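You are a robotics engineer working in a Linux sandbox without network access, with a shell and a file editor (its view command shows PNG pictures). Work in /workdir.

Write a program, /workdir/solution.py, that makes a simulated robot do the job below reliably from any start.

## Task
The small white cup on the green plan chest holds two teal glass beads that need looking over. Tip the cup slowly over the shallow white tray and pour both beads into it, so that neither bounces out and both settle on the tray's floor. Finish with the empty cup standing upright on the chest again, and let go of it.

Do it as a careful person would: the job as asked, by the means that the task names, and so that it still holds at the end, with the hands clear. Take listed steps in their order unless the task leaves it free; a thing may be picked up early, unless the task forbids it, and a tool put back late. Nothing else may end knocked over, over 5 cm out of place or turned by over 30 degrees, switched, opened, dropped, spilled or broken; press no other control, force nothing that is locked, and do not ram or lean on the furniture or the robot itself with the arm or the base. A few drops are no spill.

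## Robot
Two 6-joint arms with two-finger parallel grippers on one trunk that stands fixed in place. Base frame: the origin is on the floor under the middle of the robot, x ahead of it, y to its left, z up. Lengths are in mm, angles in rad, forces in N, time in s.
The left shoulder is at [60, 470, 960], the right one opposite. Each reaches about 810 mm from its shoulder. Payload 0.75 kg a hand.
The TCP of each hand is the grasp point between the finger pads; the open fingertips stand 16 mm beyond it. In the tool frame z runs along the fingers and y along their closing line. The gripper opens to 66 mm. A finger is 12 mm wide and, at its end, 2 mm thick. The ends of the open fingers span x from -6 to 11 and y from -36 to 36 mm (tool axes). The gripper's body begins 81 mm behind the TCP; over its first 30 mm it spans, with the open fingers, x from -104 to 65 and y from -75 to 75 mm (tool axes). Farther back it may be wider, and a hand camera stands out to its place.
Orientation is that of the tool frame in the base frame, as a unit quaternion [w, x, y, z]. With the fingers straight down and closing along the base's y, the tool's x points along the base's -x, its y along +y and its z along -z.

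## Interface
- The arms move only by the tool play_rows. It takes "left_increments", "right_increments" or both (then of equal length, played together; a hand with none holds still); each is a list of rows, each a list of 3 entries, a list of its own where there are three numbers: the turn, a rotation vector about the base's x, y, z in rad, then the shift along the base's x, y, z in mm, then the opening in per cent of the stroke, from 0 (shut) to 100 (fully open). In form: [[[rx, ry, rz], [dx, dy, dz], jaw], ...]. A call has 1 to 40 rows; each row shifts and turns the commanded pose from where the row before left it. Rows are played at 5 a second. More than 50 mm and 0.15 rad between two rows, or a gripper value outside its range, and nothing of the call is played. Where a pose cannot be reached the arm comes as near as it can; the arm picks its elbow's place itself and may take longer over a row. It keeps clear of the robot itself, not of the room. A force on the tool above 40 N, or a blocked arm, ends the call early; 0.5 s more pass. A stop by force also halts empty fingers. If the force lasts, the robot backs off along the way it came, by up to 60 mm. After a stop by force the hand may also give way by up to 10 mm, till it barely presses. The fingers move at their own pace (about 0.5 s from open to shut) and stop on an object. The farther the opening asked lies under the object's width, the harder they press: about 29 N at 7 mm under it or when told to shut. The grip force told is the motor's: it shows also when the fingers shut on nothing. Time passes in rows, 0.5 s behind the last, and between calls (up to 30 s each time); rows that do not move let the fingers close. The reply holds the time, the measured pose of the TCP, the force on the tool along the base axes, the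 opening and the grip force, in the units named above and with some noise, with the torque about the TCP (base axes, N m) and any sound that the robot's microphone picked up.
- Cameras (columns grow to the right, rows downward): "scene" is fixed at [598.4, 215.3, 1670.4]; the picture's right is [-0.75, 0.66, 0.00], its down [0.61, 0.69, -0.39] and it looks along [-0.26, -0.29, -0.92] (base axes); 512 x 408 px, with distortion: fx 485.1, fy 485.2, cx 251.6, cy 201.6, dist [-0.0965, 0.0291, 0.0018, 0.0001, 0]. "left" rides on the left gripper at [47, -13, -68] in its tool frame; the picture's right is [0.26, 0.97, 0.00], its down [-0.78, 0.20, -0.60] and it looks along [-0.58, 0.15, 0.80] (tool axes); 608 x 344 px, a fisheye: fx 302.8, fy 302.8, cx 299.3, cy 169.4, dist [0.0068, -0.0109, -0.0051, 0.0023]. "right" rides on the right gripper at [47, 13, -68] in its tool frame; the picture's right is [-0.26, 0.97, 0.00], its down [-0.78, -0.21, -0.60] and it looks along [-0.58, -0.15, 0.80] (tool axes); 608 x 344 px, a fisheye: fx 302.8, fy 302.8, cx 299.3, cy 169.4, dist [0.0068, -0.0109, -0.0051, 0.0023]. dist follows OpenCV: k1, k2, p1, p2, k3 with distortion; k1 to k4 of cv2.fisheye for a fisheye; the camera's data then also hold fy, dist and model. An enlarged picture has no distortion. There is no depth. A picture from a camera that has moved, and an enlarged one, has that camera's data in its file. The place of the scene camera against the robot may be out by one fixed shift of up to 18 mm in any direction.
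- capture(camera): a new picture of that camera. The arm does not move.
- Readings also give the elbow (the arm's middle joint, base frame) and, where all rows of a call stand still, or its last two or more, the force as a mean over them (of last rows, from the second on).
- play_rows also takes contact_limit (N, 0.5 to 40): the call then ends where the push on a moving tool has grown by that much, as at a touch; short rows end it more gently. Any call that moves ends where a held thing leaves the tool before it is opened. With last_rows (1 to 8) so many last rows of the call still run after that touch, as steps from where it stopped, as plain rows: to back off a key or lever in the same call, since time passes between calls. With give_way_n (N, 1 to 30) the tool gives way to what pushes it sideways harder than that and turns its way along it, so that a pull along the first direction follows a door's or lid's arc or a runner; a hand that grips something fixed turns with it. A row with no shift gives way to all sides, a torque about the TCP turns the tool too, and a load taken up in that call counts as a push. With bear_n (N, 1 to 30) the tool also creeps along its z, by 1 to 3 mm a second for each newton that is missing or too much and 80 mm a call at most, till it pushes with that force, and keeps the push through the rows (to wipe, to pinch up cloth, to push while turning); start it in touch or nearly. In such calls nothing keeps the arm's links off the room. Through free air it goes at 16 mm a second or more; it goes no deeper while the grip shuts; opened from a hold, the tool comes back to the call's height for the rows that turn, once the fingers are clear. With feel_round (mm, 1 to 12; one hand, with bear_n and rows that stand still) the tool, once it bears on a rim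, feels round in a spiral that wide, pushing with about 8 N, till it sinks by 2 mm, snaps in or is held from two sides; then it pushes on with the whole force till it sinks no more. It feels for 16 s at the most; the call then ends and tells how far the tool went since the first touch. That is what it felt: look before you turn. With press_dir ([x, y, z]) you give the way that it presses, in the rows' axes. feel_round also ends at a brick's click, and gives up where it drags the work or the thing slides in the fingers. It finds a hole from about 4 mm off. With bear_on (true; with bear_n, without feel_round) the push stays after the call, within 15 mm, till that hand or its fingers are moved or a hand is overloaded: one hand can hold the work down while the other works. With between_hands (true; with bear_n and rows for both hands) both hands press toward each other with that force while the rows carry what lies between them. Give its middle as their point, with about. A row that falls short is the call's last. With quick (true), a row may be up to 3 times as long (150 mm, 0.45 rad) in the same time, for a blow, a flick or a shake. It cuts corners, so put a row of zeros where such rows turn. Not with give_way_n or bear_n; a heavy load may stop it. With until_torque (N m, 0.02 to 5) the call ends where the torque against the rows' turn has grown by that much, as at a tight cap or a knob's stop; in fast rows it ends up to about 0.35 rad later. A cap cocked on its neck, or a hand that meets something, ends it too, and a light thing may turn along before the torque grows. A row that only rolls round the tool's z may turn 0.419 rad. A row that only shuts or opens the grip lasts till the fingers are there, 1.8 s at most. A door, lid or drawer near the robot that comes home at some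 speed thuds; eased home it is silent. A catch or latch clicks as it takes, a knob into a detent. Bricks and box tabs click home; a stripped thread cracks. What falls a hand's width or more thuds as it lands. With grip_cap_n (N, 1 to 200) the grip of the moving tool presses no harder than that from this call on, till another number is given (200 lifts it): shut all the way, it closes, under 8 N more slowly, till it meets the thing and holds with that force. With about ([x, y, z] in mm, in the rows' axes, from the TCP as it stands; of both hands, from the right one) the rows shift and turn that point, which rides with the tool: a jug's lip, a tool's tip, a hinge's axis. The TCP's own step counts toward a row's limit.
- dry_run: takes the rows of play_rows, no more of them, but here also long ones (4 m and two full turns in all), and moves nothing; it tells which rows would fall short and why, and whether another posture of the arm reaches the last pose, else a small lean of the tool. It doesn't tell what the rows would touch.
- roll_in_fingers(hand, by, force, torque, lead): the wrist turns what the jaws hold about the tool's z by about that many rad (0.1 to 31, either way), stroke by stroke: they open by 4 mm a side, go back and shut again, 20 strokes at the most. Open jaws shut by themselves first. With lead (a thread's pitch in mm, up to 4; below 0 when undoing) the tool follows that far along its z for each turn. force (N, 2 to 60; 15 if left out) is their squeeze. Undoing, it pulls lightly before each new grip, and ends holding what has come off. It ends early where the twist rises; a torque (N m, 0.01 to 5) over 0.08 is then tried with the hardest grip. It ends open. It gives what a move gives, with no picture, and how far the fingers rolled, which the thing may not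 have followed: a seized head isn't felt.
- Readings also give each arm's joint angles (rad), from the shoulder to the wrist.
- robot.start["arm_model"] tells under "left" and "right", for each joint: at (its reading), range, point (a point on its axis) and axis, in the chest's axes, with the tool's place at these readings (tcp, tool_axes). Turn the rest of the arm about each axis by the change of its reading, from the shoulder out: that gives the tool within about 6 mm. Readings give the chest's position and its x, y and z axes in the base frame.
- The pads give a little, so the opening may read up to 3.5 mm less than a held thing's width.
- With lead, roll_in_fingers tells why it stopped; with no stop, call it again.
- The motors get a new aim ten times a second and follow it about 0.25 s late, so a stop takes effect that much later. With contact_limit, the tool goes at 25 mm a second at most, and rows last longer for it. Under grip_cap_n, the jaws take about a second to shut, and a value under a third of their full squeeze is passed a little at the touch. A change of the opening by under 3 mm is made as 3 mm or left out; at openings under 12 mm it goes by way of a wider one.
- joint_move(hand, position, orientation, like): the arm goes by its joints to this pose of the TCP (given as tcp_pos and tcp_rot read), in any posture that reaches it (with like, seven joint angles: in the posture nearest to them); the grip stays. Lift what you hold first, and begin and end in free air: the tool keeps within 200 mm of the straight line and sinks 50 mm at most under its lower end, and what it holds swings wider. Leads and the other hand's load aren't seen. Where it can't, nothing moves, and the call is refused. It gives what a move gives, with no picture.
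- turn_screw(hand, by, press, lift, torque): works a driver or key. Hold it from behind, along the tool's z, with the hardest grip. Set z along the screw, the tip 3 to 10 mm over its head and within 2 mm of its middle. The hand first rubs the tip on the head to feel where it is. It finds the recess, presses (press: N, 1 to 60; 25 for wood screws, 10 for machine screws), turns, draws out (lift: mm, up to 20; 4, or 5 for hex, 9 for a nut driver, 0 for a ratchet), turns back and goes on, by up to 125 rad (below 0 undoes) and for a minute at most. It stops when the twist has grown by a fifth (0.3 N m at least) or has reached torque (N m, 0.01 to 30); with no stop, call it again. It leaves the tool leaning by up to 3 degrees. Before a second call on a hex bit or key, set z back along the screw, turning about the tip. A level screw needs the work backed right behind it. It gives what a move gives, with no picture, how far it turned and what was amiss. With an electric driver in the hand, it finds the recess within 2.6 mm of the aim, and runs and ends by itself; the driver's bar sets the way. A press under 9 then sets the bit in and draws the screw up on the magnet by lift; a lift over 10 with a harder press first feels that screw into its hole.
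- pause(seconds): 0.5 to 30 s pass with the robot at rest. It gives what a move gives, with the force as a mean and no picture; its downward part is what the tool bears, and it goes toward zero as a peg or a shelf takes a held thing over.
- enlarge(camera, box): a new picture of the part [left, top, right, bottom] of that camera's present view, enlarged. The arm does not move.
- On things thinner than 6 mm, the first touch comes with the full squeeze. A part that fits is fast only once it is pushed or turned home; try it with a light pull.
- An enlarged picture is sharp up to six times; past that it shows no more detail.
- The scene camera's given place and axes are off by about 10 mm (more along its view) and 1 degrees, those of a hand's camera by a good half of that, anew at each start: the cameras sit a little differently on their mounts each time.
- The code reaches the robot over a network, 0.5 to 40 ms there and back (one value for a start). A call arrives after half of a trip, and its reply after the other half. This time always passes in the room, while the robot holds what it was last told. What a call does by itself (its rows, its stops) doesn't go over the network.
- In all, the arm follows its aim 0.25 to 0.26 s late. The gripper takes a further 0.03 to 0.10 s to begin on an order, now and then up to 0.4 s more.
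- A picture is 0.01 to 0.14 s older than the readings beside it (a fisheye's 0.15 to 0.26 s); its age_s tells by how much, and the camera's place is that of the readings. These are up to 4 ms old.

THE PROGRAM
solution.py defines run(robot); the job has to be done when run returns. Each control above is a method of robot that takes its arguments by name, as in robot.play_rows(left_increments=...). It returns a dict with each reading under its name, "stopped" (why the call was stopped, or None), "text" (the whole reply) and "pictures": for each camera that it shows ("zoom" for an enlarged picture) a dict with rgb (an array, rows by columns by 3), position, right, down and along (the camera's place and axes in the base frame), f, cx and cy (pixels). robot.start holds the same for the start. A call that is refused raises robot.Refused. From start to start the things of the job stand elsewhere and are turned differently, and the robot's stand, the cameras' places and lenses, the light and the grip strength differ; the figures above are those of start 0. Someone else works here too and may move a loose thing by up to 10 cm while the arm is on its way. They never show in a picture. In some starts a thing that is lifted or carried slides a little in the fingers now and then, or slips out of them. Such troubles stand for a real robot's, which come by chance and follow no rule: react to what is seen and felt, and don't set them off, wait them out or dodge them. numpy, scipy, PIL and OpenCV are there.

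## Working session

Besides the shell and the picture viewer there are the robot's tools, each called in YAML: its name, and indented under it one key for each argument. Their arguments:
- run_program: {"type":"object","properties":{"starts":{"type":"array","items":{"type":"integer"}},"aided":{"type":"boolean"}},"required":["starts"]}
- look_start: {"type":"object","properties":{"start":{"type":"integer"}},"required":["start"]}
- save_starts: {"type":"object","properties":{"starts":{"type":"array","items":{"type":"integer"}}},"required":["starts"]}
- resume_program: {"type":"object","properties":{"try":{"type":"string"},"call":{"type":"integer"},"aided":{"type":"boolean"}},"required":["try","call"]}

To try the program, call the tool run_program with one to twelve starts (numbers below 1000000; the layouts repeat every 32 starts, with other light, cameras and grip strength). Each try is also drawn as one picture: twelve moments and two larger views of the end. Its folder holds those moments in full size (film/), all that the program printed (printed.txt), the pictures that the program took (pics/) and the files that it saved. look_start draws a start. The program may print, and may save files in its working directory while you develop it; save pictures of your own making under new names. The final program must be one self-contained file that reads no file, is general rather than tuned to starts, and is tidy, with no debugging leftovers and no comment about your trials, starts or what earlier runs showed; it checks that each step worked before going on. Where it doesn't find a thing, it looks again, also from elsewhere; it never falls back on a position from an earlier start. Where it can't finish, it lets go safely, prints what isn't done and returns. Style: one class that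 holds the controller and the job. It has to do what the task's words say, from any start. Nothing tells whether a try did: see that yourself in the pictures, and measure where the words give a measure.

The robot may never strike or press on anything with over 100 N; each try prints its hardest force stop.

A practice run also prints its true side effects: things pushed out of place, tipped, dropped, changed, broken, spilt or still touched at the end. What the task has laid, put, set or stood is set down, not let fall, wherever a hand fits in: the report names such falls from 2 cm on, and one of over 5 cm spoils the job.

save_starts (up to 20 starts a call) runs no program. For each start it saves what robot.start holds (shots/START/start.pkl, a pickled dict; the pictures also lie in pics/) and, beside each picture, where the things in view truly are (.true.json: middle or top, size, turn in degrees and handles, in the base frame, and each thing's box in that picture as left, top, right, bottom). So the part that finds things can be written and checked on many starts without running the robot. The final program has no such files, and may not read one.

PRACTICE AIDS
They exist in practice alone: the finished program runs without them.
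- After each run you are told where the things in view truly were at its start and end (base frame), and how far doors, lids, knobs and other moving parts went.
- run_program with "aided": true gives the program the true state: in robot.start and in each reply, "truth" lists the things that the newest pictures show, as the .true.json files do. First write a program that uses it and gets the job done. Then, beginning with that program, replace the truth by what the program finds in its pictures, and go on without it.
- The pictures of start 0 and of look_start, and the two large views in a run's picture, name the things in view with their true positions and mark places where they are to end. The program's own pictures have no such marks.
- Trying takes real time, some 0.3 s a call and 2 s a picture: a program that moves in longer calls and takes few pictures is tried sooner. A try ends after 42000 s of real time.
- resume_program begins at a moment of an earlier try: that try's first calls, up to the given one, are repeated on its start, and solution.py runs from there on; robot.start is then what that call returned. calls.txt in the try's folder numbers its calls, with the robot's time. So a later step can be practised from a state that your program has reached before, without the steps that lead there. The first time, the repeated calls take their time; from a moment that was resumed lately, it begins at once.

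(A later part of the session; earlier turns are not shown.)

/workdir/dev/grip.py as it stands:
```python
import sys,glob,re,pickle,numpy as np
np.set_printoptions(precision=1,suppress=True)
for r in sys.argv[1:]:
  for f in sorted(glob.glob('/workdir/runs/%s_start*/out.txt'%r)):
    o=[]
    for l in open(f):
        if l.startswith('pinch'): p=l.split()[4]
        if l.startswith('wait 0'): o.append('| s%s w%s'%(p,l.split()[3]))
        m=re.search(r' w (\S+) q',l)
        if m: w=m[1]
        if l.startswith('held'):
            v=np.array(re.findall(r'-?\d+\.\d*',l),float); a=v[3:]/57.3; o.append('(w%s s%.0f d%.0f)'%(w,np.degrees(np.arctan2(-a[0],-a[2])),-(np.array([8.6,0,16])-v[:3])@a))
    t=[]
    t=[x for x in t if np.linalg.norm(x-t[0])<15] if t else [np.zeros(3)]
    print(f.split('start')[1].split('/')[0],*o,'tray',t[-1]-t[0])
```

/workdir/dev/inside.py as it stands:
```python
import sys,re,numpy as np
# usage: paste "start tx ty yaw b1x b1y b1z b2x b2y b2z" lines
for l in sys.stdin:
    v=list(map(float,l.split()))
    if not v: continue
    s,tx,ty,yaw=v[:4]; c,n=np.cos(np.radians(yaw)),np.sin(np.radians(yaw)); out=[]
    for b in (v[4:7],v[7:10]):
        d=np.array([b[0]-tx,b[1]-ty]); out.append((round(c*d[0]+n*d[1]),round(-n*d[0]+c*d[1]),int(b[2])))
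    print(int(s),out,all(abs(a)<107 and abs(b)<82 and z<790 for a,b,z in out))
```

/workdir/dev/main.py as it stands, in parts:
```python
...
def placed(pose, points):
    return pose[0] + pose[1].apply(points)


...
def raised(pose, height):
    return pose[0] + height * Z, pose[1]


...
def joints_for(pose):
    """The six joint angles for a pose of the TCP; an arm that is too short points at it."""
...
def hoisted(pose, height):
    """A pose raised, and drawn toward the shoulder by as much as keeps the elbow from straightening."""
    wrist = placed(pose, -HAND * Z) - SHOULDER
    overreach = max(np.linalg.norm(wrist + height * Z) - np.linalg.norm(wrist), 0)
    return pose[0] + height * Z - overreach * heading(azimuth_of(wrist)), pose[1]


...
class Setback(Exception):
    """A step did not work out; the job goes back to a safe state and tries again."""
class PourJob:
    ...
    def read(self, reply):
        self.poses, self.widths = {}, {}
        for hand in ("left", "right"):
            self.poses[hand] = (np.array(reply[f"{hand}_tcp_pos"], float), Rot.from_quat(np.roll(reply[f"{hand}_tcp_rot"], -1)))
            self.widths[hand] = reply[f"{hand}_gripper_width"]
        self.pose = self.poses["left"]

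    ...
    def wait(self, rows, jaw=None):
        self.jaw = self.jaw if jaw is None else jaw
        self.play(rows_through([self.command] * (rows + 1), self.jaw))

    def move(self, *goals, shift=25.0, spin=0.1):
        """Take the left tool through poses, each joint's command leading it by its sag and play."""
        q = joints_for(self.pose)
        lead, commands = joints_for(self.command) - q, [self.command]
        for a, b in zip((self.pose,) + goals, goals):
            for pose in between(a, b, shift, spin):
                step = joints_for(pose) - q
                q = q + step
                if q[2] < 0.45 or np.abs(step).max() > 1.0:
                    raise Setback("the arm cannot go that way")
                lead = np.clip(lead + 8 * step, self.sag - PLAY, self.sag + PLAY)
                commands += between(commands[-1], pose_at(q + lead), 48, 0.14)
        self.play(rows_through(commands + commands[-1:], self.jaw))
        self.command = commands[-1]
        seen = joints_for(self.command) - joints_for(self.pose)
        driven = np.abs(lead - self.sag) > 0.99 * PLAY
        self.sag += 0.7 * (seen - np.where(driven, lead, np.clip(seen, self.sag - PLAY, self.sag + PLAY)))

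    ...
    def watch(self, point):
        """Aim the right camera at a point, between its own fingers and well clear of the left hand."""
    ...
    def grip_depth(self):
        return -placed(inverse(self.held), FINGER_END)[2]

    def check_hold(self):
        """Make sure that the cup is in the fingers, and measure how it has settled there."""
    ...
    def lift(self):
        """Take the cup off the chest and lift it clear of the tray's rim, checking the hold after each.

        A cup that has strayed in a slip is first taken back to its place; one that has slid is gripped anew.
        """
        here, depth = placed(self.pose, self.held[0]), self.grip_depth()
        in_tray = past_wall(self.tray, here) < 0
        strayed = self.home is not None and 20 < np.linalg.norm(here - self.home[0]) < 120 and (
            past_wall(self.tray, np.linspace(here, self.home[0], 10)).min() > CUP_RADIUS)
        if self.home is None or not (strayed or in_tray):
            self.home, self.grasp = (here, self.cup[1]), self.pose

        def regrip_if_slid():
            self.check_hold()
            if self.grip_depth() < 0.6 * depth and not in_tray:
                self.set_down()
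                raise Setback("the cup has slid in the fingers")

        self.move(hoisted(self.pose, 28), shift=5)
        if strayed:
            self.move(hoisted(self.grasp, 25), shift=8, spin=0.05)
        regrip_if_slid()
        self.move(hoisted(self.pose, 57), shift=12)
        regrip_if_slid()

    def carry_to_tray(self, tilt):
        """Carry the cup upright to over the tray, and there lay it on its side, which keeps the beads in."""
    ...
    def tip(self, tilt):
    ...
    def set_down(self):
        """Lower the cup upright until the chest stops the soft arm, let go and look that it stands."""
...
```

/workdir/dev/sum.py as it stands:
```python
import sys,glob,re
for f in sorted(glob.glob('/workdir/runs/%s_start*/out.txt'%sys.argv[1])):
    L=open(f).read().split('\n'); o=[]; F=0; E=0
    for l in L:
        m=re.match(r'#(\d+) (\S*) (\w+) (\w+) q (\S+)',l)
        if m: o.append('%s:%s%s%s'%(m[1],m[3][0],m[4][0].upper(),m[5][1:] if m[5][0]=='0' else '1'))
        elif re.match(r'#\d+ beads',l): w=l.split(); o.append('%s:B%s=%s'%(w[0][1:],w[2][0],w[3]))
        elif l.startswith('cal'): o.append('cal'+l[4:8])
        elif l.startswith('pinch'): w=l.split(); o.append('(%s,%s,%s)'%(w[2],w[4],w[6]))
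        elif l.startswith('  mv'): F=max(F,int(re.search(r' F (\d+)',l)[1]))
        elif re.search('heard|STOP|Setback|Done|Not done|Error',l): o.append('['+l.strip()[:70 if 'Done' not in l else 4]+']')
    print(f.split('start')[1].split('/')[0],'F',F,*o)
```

```bash
cd /workdir && cat > dev/high.py <<'E'

class Dbg(Dbg):
    def pour_poses(s, tilt): return [raised(p, 80) for p in super().pour_poses(tilt)]
    def pour(s):
        s.watch(s.tray[0]); s.carry_to_tray(s.tilts[0]); s.tip(s.tilts[0]); s.wait(6); raise SystemError('end of test')
E
cat dev/main.py dev/debug.py dev/high.py > solution.py && python -c "import solution"
```

```text
(no output)
```

run_program:
  starts: [219,241,231,202,210,215]
  aided: true

```text
start 219: the program ran to its end; ended at 85 s after 49 calls; force stops 0; side effects: ware tipped; ware is still touched; picture: runs/025_start219/film.png
truly, at the start (base frame, mm): glazed cup middle [629.0, 106.0, 808.0], turned 45.0 degrees; developing tray middle [445.0, -56.0, 801.0], turned -143.0 degrees; barrel bead middle [623.0, 100.0, 787.0], turned 45.0 degrees; light box power switch middle [439.0, -213.0, 789.0], turned to -0.0 degrees (shut 0.0, open 50.0)
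truly, at the end (base frame, mm): glazed cup middle [440.0, -49.0, 960.0], turned -3.0 degrees; developing tray middle [445.0, -56.0, 801.0], turned -143.0 degrees; barrel bead middle [402.0, -142.0, 787.0], turned -106.0 degrees; barrel bead middle [390.0, -91.0, 787.0], turned 68.0 degrees; light box power switch middle [439.0, -213.0, 789.0], turned to -0.0 degrees (shut 0.0, open 50.0); tracing sheet middle [608.0, -226.0, 812.0], turned 45.0 degrees; light box middle [608.0, -226.0, 793.0], turned -135.0 degrees; record player speed dial middle [806.0, 134.0, 857.0], turned to 0.0 degrees (shut 0.0, open 60.0); plan chest prints drawer middle [743.0, 63.0, 702.0], slid to 0.0 (shut 0.0, open 403.0)
truly, parts that move: light box power switch turns from 0 (shut) to 50 (open) degrees: -0 at the start, -0 to -0 on the way, -0 at the end; record player speed dial turns from 0 (shut) to 60 (open) degrees: 0 at the start, 0 to 0 on the way, 0 at the end; plan chest prints drawer slides from 0 (shut) to 403 (open) mm: 0 at the start, 0 to 0 on the way, 0 at the end; plan chest postcards drawer slides from 0 (shut) to 403 (open) mm: 0 at the start, 0 to 0 on the way, 0 at the end; record player cue lever turns from 0 (shut) to 50 (open) degrees: 0 at the start, 0 to 0 on the way, 0 at the end; record player tone arm turns from 0 (shut) to 32 (open) degrees: 0 at the start, 0 to 0 on the way, 0 at the end; plan chest paintings drawer slides from 0 (shut) to 403 (open) mm: 0 at the start, 0 to 0 on the way, 0 at the end; record player platter turns from 0 (shut) to 360 (open) degrees: 0 at the start, 0 to 0 on the way, 0 at the end

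start 241: the program ran to its end; ended at 82 s after 49 calls; force stops 0; side effects: ware tipped; ware is still touched; picture: runs/025_start241/film.png
truly, at the start (base frame, mm): glazed cup middle [629.0, 106.0, 808.0], turned 45.0 degrees; developing tray middle [494.0, 11.0, 801.0], turned 50.0 degrees; barrel bead middle [636.0, 112.0, 787.0], turned 45.0 degrees; barrel bead middle [623.0, 100.0, 787.0], turned 45.0 degrees; light box power switch middle [439.0, -213.0, 789.0], turned to -0.0 degrees (shut 0.0, open 50.0)
truly, at the end (base frame, mm): glazed cup middle [489.0, 15.0, 957.0], turned -30.0 degrees; developing tray middle [494.0, 11.0, 801.0], turned 50.0 degrees; barrel bead middle [482.0, 97.0, 785.0], turned 45.0 degrees; barrel bead middle [534.0, -51.0, 787.0], turned 48.0 degrees; light box power switch middle [439.0, -213.0, 789.0], turned to -0.0 degrees (shut 0.0, open 50.0); tracing sheet middle [608.0, -226.0, 812.0], turned 45.0 degrees; light box middle [608.0, -226.0, 793.0], turned -135.0 degrees; record player speed dial middle [806.0, 134.0, 857.0], turned to 0.0 degrees (shut 0.0, open 60.0); plan chest prints drawer middle [743.0, 63.0, 702.0], slid to 0.0 (shut 0.0, open 403.0)
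truly, parts that move: light box power switch turns from 0 (shut) to 50 (open) degrees: -0 at the start, -0 to -0 on the way, -0 at the end; record player speed dial turns from 0 (shut) to 60 (open) degrees: 0 at the start, 0 to 0 on the way, 0 at the end; plan chest prints drawer slides from 0 (shut) to 403 (open) mm: 0 at the start, 0 to 0 on the way, 0 at the end; plan chest postcards drawer slides from 0 (shut) to 403 (open) mm: 0 at the start, 0 to 0 on the way, 0 at the end; record player cue lever turns from 0 (shut) to 50 (open) degrees: 0 at the start, 0 to 0 on the way, 0 at the end; record player tone arm turns from 0 (shut) to 32 (open) degrees: 0 at the start, 0 to 0 on the way, 0 at the end; record player platter turns from 0 (shut) to 360 (open) degrees: 0 at the start, 0 to 0 on the way, 0 at the end; plan chest paintings drawer slides from 0 (shut) to 403 (open) mm: 0 at the start, 0 to 0 on the way, 0 at the end

start 231: the program ran to its end; ended at 79 s after 49 calls; force stops 0; side effects: ware tipped; ware is still touched; picture: runs/025_start231/film.png
truly, at the start (base frame, mm): glazed cup middle [629.0, 106.0, 808.0], turned 45.0 degrees; developing tray middle [441.0, -55.0, 801.0], turned -127.0 degrees; barrel bead middle [623.0, 100.0, 787.0], turned 45.0 degrees; light box power switch middle [439.0, -213.0, 789.0], turned to -0.0 degrees (shut 0.0, open 50.0)
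truly, at the end (base frame, mm): glazed cup middle [434.0, -55.0, 938.0], turned -61.0 degrees; developing tray middle [441.0, -55.0, 801.0], turned -127.0 degrees; barrel bead middle [482.0, -4.0, 785.0], turned -120.0 degrees; barrel bead middle [472.0, 21.0, 785.0], turned -179.0 degrees; light box power switch middle [439.0, -213.0, 789.0], turned to -0.0 degrees (shut 0.0, open 50.0); tracing sheet middle [608.0, -226.0, 812.0], turned 45.0 degrees; light box middle [608.0, -226.0, 793.0], turned -135.0 degrees; plan chest prints drawer middle [743.0, 63.0, 702.0], slid to 0.0 (shut 0.0, open 403.0); record player speed dial middle [806.0, 134.0, 857.0], turned to 0.0 degrees (shut 0.0, open 60.0)
truly, parts that move: light box power switch turns from 0 (shut) to 50 (open) degrees: -0 at the start, -0 to -0 on the way, -0 at the end; record player speed dial turns from 0 (shut) to 60 (open) degrees: 0 at the start, 0 to 0 on the way, 0 at the end; plan chest prints drawer slides from 0 (shut) to 403 (open) mm: 0 at the start, 0 to 0 on the way, 0 at the end; plan chest postcards drawer slides from 0 (shut) to 403 (open) mm: 0 at the start, 0 to 0 on the way, 0 at the end; record player cue lever turns from 0 (shut) to 50 (open) degrees: 0 at the start, 0 to 0 on the way, 0 at the end; record player tone arm turns from 0 (shut) to 32 (open) degrees: 0 at the start, 0 to 0 on the way, 0 at the end; record player platter turns from 0 (shut) to 360 (open) degrees: 0 at the start, 0 to 0 on the way, 0 at the end; plan chest paintings drawer slides from 0 (shut) to 403 (open) mm: 0 at the start, 0 to 0 on the way, 0 at the end

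start 202: the program ran to its end; ended at 118 s after 83 calls; force stops 0; side effects: ware tipped; ware is still touched; picture: runs/025_start202/film.png
truly, at the start (base frame, mm): glazed cup middle [629.0, 106.0, 808.0], turned 45.0 degrees; developing tray middle [478.0, -16.0, 801.0], turned -135.0 degrees; barrel bead middle [636.0, 112.0, 787.0], turned 45.0 degrees; barrel bead middle [623.0, 100.0, 787.0], turned 45.0 degrees; light box power switch middle [439.0, -213.0, 789.0], turned to -0.0 degrees (shut 0.0, open 50.0); tracing sheet middle [608.0, -226.0, 812.0], turned 45.0 degrees
truly, at the end (base frame, mm): glazed cup middle [470.0, -15.0, 979.0], turned 8.0 degrees; developing tray middle [478.0, -16.0, 801.0], turned -135.0 degrees; barrel bead middle [399.0, 2.0, 787.0], turned 150.0 degrees; barrel bead middle [477.0, -8.0, 787.0], turned -137.0 degrees; light box power switch middle [439.0, -213.0, 789.0], turned to -0.0 degrees (shut 0.0, open 50.0); tracing sheet middle [608.0, -226.0, 812.0], turned 45.0 degrees; light box middle [608.0, -226.0, 793.0], turned -135.0 degrees; record player speed dial middle [806.0, 134.0, 857.0], turned to 0.0 degrees (shut 0.0, open 60.0); plan chest prints drawer middle [743.0, 63.0, 702.0], slid to 0.0 (shut 0.0, open 403.0)
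truly, parts that move: light box power switch turns from 0 (shut) to 50 (open) degrees: -0 at the start, -0 to -0 on the way, -0 at the end; record player speed dial turns from 0 (shut) to 60 (open) degrees: 0 at the start, 0 to 0 on the way, 0 at the end; plan chest prints drawer slides from 0 (shut) to 403 (open) mm: 0 at the start, 0 to 0 on the way, 0 at the end; plan chest postcards drawer slides from 0 (shut) to 403 (open) mm: 0 at the start, 0 to 0 on the way, 0 at the end; record player cue lever turns from 0 (shut) to 50 (open) degrees: 0 at the start, 0 to 0 on the way, 0 at the end; record player tone arm turns from 0 (shut) to 32 (open) degrees: 0 at the start, 0 to 0 on the way, 0 at the end; record player platter turns from 0 (shut) to 360 (open) degrees: 0 at the start, 0 to 0 on the way, 0 at the end; plan chest paintings drawer slides from 0 (shut) to 403 (open) mm: 0 at the start, 0 to 0 on the way, 0 at the end

start 210: the program ran to its end; ended at 83 s after 49 calls; force stops 0; side effects: ware tipped; ware is still touched; picture: runs/025_start210/film.png
truly, at the start (base frame, mm): glazed cup middle [629.0, 106.0, 808.0], turned 45.0 degrees; developing tray middle [456.0, -43.0, 801.0], turned -141.0 degrees; barrel bead middle [623.0, 100.0, 787.0], turned 45.0 degrees; light box power switch middle [439.0, -213.0, 789.0], turned to -0.0 degrees (shut 0.0, open 50.0); tracing sheet middle [608.0, -226.0, 812.0], turned 45.0 degrees
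truly, at the end (base frame, mm): glazed cup middle [453.0, -37.0, 954.0], turned -16.0 degrees; developing tray middle [456.0, -43.0, 801.0], turned -141.0 degrees; barrel bead middle [355.0, -61.0, 787.0], turned 9.0 degrees; barrel bead middle [504.0, -15.0, 785.0], turned 0.0 degrees; light box power switch middle [439.0, -213.0, 789.0], turned to -0.0 degrees (shut 0.0, open 50.0); tracing sheet middle [608.0, -226.0, 812.0], turned 45.0 degrees; light box middle [608.0, -226.0, 793.0], turned -135.0 degrees; record player speed dial middle [806.0, 134.0, 857.0], turned to 0.0 degrees (shut 0.0, open 60.0); plan chest prints drawer middle [743.0, 63.0, 702.0], slid to 0.0 (shut 0.0, open 403.0)
truly, parts that move: light box power switch turns from 0 (shut) to 50 (open) degrees: -0 at the start, -0 to -0 on the way, -0 at the end; record player speed dial turns from 0 (shut) to 60 (open) degrees: 0 at the start, 0 to 0 on the way, 0 at the end; plan chest prints drawer slides from 0 (shut) to 403 (open) mm: 0 at the start, 0 to 0 on the way, 0 at the end; plan chest postcards drawer slides from 0 (shut) to 403 (open) mm: 0 at the start, 0 to 0 on the way, 0 at the end; record player cue lever turns from 0 (shut) to 50 (open) degrees: 0 at the start, 0 to 0 on the way, 0 at the end; record player tone arm turns from 0 (shut) to 32 (open) degrees: 0 at the start, 0 to 0 on the way, 0 at the end; record player platter turns from 0 (shut) to 360 (open) degrees: 0 at the start, 0 to 0 on the way, 0 at the end; plan chest paintings drawer slides from 0 (shut) to 403 (open) mm: 0 at the start, 0 to 0 on the way, 0 at the end

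start 215: the program ran to its end; ended at 174 s after 133 calls; force stops 0; side effects: ware tipped; ware is still touched; picture: runs/025_start215/film.png
truly, at the start (base frame, mm): glazed cup middle [629.0, 106.0, 808.0], turned 45.0 degrees; developing tray middle [477.0, -23.0, 801.0], turned 41.0 degrees; barrel bead middle [623.0, 100.0, 787.0], turned 45.0 degrees; light box power switch middle [439.0, -213.0, 789.0], turned to -0.0 degrees (shut 0.0, open 50.0)
truly, at the end (base frame, mm): glazed cup middle [475.0, -17.0, 966.0], turned -71.0 degrees; developing tray middle [477.0, -23.0, 801.0], turned 41.0 degrees; barrel bead middle [463.0, 29.0, 785.0], turned 82.0 degrees; barrel bead middle [459.0, -34.0, 787.0], turned 13.0 degrees; light box power switch middle [439.0, -213.0, 789.0], turned to -0.0 degrees (shut 0.0, open 50.0); tracing sheet middle [608.0, -226.0, 812.0], turned 45.0 degrees; light box middle [608.0, -226.0, 793.0], turned -135.0 degrees; record player speed dial middle [806.0, 134.0, 857.0], turned to 0.0 degrees (shut 0.0, open 60.0); plan chest prints drawer middle [743.0, 63.0, 702.0], slid to 0.0 (shut 0.0, open 403.0)
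truly, parts that move: light box power switch turns from 0 (shut) to 50 (open) degrees: -0 at the start, -0 to -0 on the way, -0 at the end; record player speed dial turns from 0 (shut) to 60 (open) degrees: 0 at the start, 0 to 0 on the way, 0 at the end; plan chest prints drawer slides from 0 (shut) to 403 (open) mm: 0 at the start, 0 to 0 on the way, 0 at the end; plan chest postcards drawer slides from 0 (shut) to 403 (open) mm: 0 at the start, 0 to 0 on the way, 0 at the end; record player cue lever turns from 0 (shut) to 50 (open) degrees: 0 at the start, 0 to 0 on the way, 0 at the end; record player tone arm turns from 0 (shut) to 32 (open) degrees: 0 at the start, 0 to 0 on the way, 0 at the end; record player platter turns from 0 (shut) to 360 (open) degrees: 0 at the start, 0 to 0 on the way, 0 at the end; plan chest paintings drawer slides from 0 (shut) to 403 (open) mm: 0 at the start, 0 to 0 on the way, 0 at the end
```

```bash
cd /workdir && cp dev/main.py solution.py; python dev/inside.py <<'E'
219 445 -56 -143 402 -142 787 390 -91 787
241 494 11 50 482 97 785 534 -51 787
231 441 -55 -127 482 -4 785 472 21 785
202 478 -16 -135 399 2 787 477 -8 787
210 456 -43 -141 355 -61 787 504 -15 785
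215 477 -23 41 463 29 785 459 -34 787
E
python dev/sum.py 025; python dev/grip.py 025; grep -n -B12 -A6 -m1 Setback runs/025_start215/out.txt | cut -c1-180;  grep -n -B8 -A4 -m1 Setback runs/025_start202/out.txt | cut -c1-180
```

```text
219 [(86, 43, 787), (65, -5, 787)] True
241 [(58, 64, 785), (-22, -70, 787)] True
231 [(-65, 2, 785), (-79, -21, 785)] True
202 [(43, -69, 787), (-5, -6, 787)] True
210 [(90, -50, 787), (-55, 8, 785)] True
215 [(24, 48, 785), (-21, 4, 787)] True
202 F 29 0:sC.98 1:sT.94 cal0.99 2:lC.98 3:rT.92 4:rC.90 (22,38,-31) 5:lC.91 6:rT.92 (22,38,-31) 7:lC.81 8:lC.66 [STOP stopped in row 6 (left hand): the held thing left the tool; the c] [Setback: stopped in row 6 (left hand): the held thing left the tool; t] 9:sC.95 10:sT.89 11:lC.99 12:rT.92 13:rC.91 (21,40,-31) 14:lC.90 15:rT.97 (21,40,-31) 16:lC.78 17:lC.79 18:lC.74 19:lC.70 20:rT.74 21:rC.79 [heard: thud, thud] [s.watch(s.tray[0]); s.carry_to_tray(s.tilts[0]); s.tip(s.tilts[0]); s.] [SystemError: end of test]
210 F 27 0:sC1 1:sT.89 cal0.97 2:lC1 3:rT.82 4:rC.89 (22,38,-31) 5:lC.89 6:rT.75 (22,38,-31) 7:lC.83 8:lC.81 9:lC.72 10:lC.80 11:rT.67 12:rC.76 [heard: thud, thud] [s.watch(s.tray[0]); s.carry_to_tray(s.tilts[0]); s.tip(s.tilts[0]); s.] [SystemError: end of test]
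215 F 28 0:sC1 1:sT.64 2:sT1 3:sT.19 4:sT1 cal0.99 5:lC.99 6:rT.63 7:rC.91 (22,38,-30) 8:lC.87 9:rT.67 (22,38,-30) 10:lC.81 11:lC.83 [STOP stopped in row 5 (left hand): the held thing left the tool; the c] [Setback: stopped in row 5 (left hand): the held thing left the tool; t] 12:sC1 13:sT.68 14:sT1 15:sT.13 16:sT.29 17:lC.99 18:rT.69 19:rC.93 (22,38,-30) 20:lC.84 21:rT.71 (22,38,-30) 22:lC.80 23:lC.69 24:lC.69 25:lC.86 [Setback: the cup has slid in the fingers] 26:sC1 27:sT.66 28:sT1 29:sT.11 30:sT.29 31:lC1 32:rT.70 33:rC.89 (22,38,-31) 34:lC.86 35:rT.60 (22,38,-31) 36:lC.78 37:lC.85 38:lC.86 39:lC.86 40:rT.55 41:rC.73 [heard: thud] [heard: thud] [s.watch(s.tray[0]); s.carry_to_tray(s.tilts[0]); s.tip(s.tilts[0]); s.] [SystemError: end of test]
219 F 25 0:sC.99 1:sT.86 cal0.98 2:lC.99 3:rT.75 4:rC.91 (22,38,-30) 5:lC.87 6:rT.73 (18,38,-31) 7:lC.84 8:lC.92 9:lC.87 10:lC.79 11:rT.63 12:rC.76 [heard: thud, thud] [s.watch(s.tray[0]); s.carry_to_tray(s.tilts[0]); s.tip(s.tilts[0]); s.] [SystemError: end of test]
231 F 26 0:sC.98 1:sT.84 cal0.99 2:lC1 3:rT.97 4:rC.94 (22,38,-31) 5:lC.88 6:rT.94 (22,38,-31) 7:lC.81 8:lC.88 9:lC.82 10:lC.73 11:rT.70 12:rC.80 [heard: thud, thud] [s.watch(s.tray[0]); s.carry_to_tray(s.tilts[0]); s.tip(s.tilts[0]); s.] [SystemError: end of test]
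241 F 26 0:sC1 1:sT.81 cal0.99 2:lC1 3:rT.79 4:rC.73 (22,38,-21) 5:lC.93 6:rT.79 (22,38,-22) 7:lC.89 8:lC.84 9:lC.84 10:lC.75 11:rT.62 12:rC.71 [heard: thud, thud] [s.watch(s.tray[0]); s.carry_to_tray(s.tilts[0]); s.tip(s.tilts[0]); s.] [SystemError: end of test]
202 | s38 w7.4 (w5.4 s33 d19) | s40 w9.9 (w7.0 s26 d22) (w7.0 s26 d22) (w6.7 s22 d21) tray [0. 0. 0.]
210 | s38 w7.3 (w6.2 s30 d17) (w6.2 s30 d17) (w5.9 s32 d17) tray [0. 0. 0.]
215 | s38 w8.0 (w6.0 s29 d19) | s38 w7.6 (w3.0 s34 d4) (w3.0 s33 d4) | s38 w6.0 (w4.4 s28 d18) (w4.4 s28 d18) (w4.0 s28 d18) tray [0. 0. 0.]
219 | s38 w7.9 (w6.2 s29 d19) (w6.2 s29 d19) (w5.9 s28 d19) tray [0. 0. 0.]
231 | s38 w7.0 (w5.3 s27 d19) (w5.3 s27 d19) (w5.0 s30 d20) tray [0. 0. 0.]
241 | s38 w6.6 (w6.6 s38 d19) (w6.3 s38 d19) (w4.5 s28 d17) tray [0. 0. 0.]
18-pinch az 22 slant 38 overlap -30
19-  mv t30 pick_up [617. 132. 883.] err [ 0.5  1.8 -1.1] F 7 w 34.0 q [ 68. -26.  34.  25.]
20-#10 see_cup<pick_up left cup q 0.81 [627. 107. 841.] d [ 0.2  0.7 -0.4] ang 0.8
21-  mv t33 pick_up [636. 129. 859.] err [ 0.3 -0.3  1.5] F 24 w 34.0 q [ 61. -24.  34.  23.]
22-  mv t35 pick_up [643. 131. 838.] err [ 0.7 -0.8  0.8] F 24 w 34.0 q [ 60. -25.  33.  23.]
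23-     truth [('glaz', [629.0, 106.0, 808.0], 0), ('deve', [477.0, -23.0, 801.0], 0)]
24-wait 0.0 w 8.0
25-     truth [('glaz', [631.0, 107.0, 808.0], 0), ('deve', [477.0, -23.0, 801.0], 0), ('barr', [625.0, 100.0, 787.0], 0)]
26-  mv t39 lift<pick_up [642. 131. 867.] err [-2.7  1.9 -8.3] F 10 w 6.0 q [ 60. -23.  35.  21.]
27-#11 check_hold<regrip_if_slid<lift<pick_up left cup q 0.83 
28-held [ -1.6 -26.4  -5.5] [-27.2  10.  -49.4]
29-   STOP stopped in row 5 (left hand): the held thing left the tool; the commanded pose is now the measured one [-10.3, 8.9, -2.3] [0.593, 0.771, 0.0, 1.037, -0.36, 0.709, 0.309]
30:Setback: stopped in row 5 (left hand): the held thing left the tool; the commanded pose is now the measured one
31-> recover
32-  mv t45 recover [630. 140. 934.] err [ 2.5 -2.  14.1] F 8 w 0.0 q [ 58. -19.  44.  16.]
33-  mv t47 retrace<recover [636. 135. 914.] err [ 1.8 -1.2  8.1] F 5 w 0.0 q [ 60. -21.  39.  18.]
34-  mv t49 look_from<recover [489. 206. 991.] err [ 1.6 -3.1  8.1] F 21 w 65.6 q [ 71.   3.  76. -10.]
35-> work
36-#12 look_round<survey scene cup q 1.00 [639. 137. 856.] d [14.   2.4 35.9] ang 1.1
20-  mv t27 pick_up [646. 139. 836.] err [ 1.  -0.5  3. ] F 21 w 33.9 q [ 61. -23.  31.  23.]
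21-     truth [('glaz', [629.0, 106.0, 808.0], 0), ('deve', [478.0, -16.0, 801.0], 0), ('barr', [636.0, 112.0, 787.0], 0), ('barr', [623.0, 100.0, 787.0], 0)]
22-wait 0.0 w 7.4
23-     truth [('glaz', [629.0, 108.0, 809.0], 3), ('deve', [478.0, -16.0, 801.0], 0), ('barr', [636.0, 114.0, 788.0], 3), ('barr', [623.0, 101.0, 789.0], 3)]
24-  mv t30 lift<pick_up [645. 140. 865.] err [-1.7  1.4 -9.4] F 10 w 5.4 q [ 60. -21.  35.  20.]
25-#8 check_hold<regrip_if_slid<lift<pick_up left cup q 0.66 
26-held [ -3.  -28.   -3.3] [-31.4   6.7 -47.5]
27-   STOP stopped in row 6 (left hand): the held thing left the tool; the commanded pose is now the measured one [0.4, -0.5, 1.3] [0.571, 0.75, 0.0, 1.047, -0.314, 0.705, 0.279]
28:Setback: stopped in row 6 (left hand): the held thing left the tool; the commanded pose is now the measured one
29-> recover
30-  mv t37 recover [633. 150. 942.] err [ 1.8 -2.1 13.9] F 9 w 0.0 q [ 59. -16.  44.  14.]
31-  mv t39 retrace<recover [639. 144. 912.] err [ 1.5 -0.   7.1] F 8 w 0.0 q [ 61. -18.  38.  17.]
32-  mv t41 look_from<recover [491. 212. 989.] err [1.9 0.2 9.2] F 18 w 65.9 q [72.  1. 76. -9.]
```

```bash
cd /workdir && python - <<'E'
p='dev/main.py'; s=open(p).read()
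def rep(a,b):
    global s
    assert s.count(a)==1,(s.count(a),a); s=s.replace(a,b)
rep('''        """Take the cup off the chest and lift it clear of the tray's rim, checking the hold after each.

        A cup that has strayed in a slip is first taken back to its place; one that has slid is gripped anew.
        """
        here, depth = placed(self.pose, self.held[0]), self.grip_depth()
''','''        """Take the cup off the chest and lift it clear of the tray's rim; if it strayed in a slip, over its old place."""
        here = placed(self.pose, self.held[0])
''')
rep('''
        def regrip_if_slid():
            self.check_hold()
            if self.grip_depth() < 0.6 * depth and not in_tray:
                self.set_down()
                raise Setback("the cup has slid in the fingers")

''','''        depth = -np.inf if in_tray else 0.6 * self.grip_depth()
''')
rep('''        regrip_if_slid()
        self.move(hoisted(self.pose, 57), shift=12)
        regrip_if_slid()
''','''        self.require_grip(depth)
        self.move(hoisted(self.pose, 57), shift=12)
        self.require_grip(depth)

    def require_grip(self, depth):
        """Put the cup back, to be gripped anew, if the fingers no longer reach this far under its rim."""
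        self.check_hold()
        if self.grip_depth() < depth:
            self.set_down()
            raise Setback("the cup has slid in the fingers")
''')
rep('''        lead, commands = joints_for(self.command) - q, [self.command]
''','''        lead, commands = joints_for(self.command) - q, [self.command]
        least_bend = min(0.45, q[2] - 0.02)
''')
rep("if q[2] < 0.45 or np.abs(step)","if q[2] < least_bend or np.abs(step)")
open(p,'w').write(s)
E
cp dev/main.py solution.py && python -c "import solution" && diff dev/main_v3.py solution.py
```

```text
14d13
< LEVEL = Rot.identity()
102a102,108
> def hoisted(pose, height):
>     """A pose raised, and drawn toward the shoulder by as much as keeps the elbow from straightening."""
>     wrist = placed(pose, -HAND * Z) - SHOULDER
>     overreach = max(np.linalg.norm(wrist + height * Z) - np.linalg.norm(wrist), 0)
>     return pose[0] + height * Z - overreach * heading(azimuth_of(wrist)), pose[1]
> 
> 
194c200
<     depth = min((chord - tip) * slope, 17.0)
---
>     depth = min((chord - tip) * slope, 20.0)
497a504
>         least_bend = min(0.45, q[2] - 0.02)
502c509
<                 if q[2] < 0.45 or np.abs(step).max() > 1.0:
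---
>                 if q[2] < least_bend or np.abs(step).max() > 1.0:
666c673
<                  for slant in range(28, 57, 4) for depth in (7, 11, 15, 18) for ahead in (-2, 2, 6, 10)]
---
>                  for slant in range(20, 57, 4) for depth in range(6, 23, 4) for ahead in (-2, 2, 6, 10)]
684c691,694
<         """The pinch, in the cup's frame, that strains the arm least and keeps the hand off the tray."""
---
>         """The pinch, in the cup's frame, that strains the arm least and keeps the hand off the tray.
> 
>         Steep fingers dip deeper and hold better; flat ones reach farther and pour from lower down.
>         """
692c702
<             return strain(chain(self.cup, pinch(option))) + 2 * max(overlap, 0) + 0.5 * abs(option[1] - 48) + 0.1 * abs(option[0] - 8)
---
>             return strain(chain(self.cup, pinch(option))) + 2 * max(overlap, 0) + 0.5 * abs(option[1] - 38) + 0.1 * abs(option[0] - 8)
759,763c769,770
<         """Take the cup off the chest, check the hold and lift it clear of the tray's rim.
< 
<         A cup that has strayed in a slip is first taken back to its place; one that has slid is gripped anew.
<         """
<         here, depth = placed(self.pose, self.held[0]), self.grip_depth()
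---
>         """Take the cup off the chest and lift it clear of the tray's rim; if it strayed in a slip, over its old place."""
>         here = placed(self.pose, self.held[0])
769c776,777
<         self.move(raised(self.pose, 28), shift=5)
---
>         depth = -np.inf if in_tray else 0.6 * self.grip_depth()
>         self.move(hoisted(self.pose, 28), shift=5)
771c779,785
<             self.move(raised(self.grasp, 25), shift=8, spin=0.05)
---
>             self.move(hoisted(self.grasp, 25), shift=8, spin=0.05)
>         self.require_grip(depth)
>         self.move(hoisted(self.pose, 57), shift=12)
>         self.require_grip(depth)
> 
>     def require_grip(self, depth):
>         """Put the cup back, to be gripped anew, if the fingers no longer reach this far under its rim."""
773c787
<         if self.grip_depth() < 0.55 * depth and not in_tray:
---
>         if self.grip_depth() < depth:
776d789
<         self.move(raised(self.pose, 57), shift=12)
817c830
<         self.move(raised(self.grasp, 75), shift=15)
---
>         self.move(hoisted(self.grasp, 75), shift=15)
854,859c867,873
<             self.move(raised(self.pose, 25), shift=8)
<             self.retrace()
<             if self.pinching():
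<                 return
<             self.held = None
<         if self.cup is not None:
---
>             try:
>                 self.move(hoisted(self.pose, 25), shift=8)
>                 self.retrace()
>             finally:
>                 if not self.pinching():
>                     self.held, self.way_back = None, []
>         if self.held is None and self.cup is not None:
```

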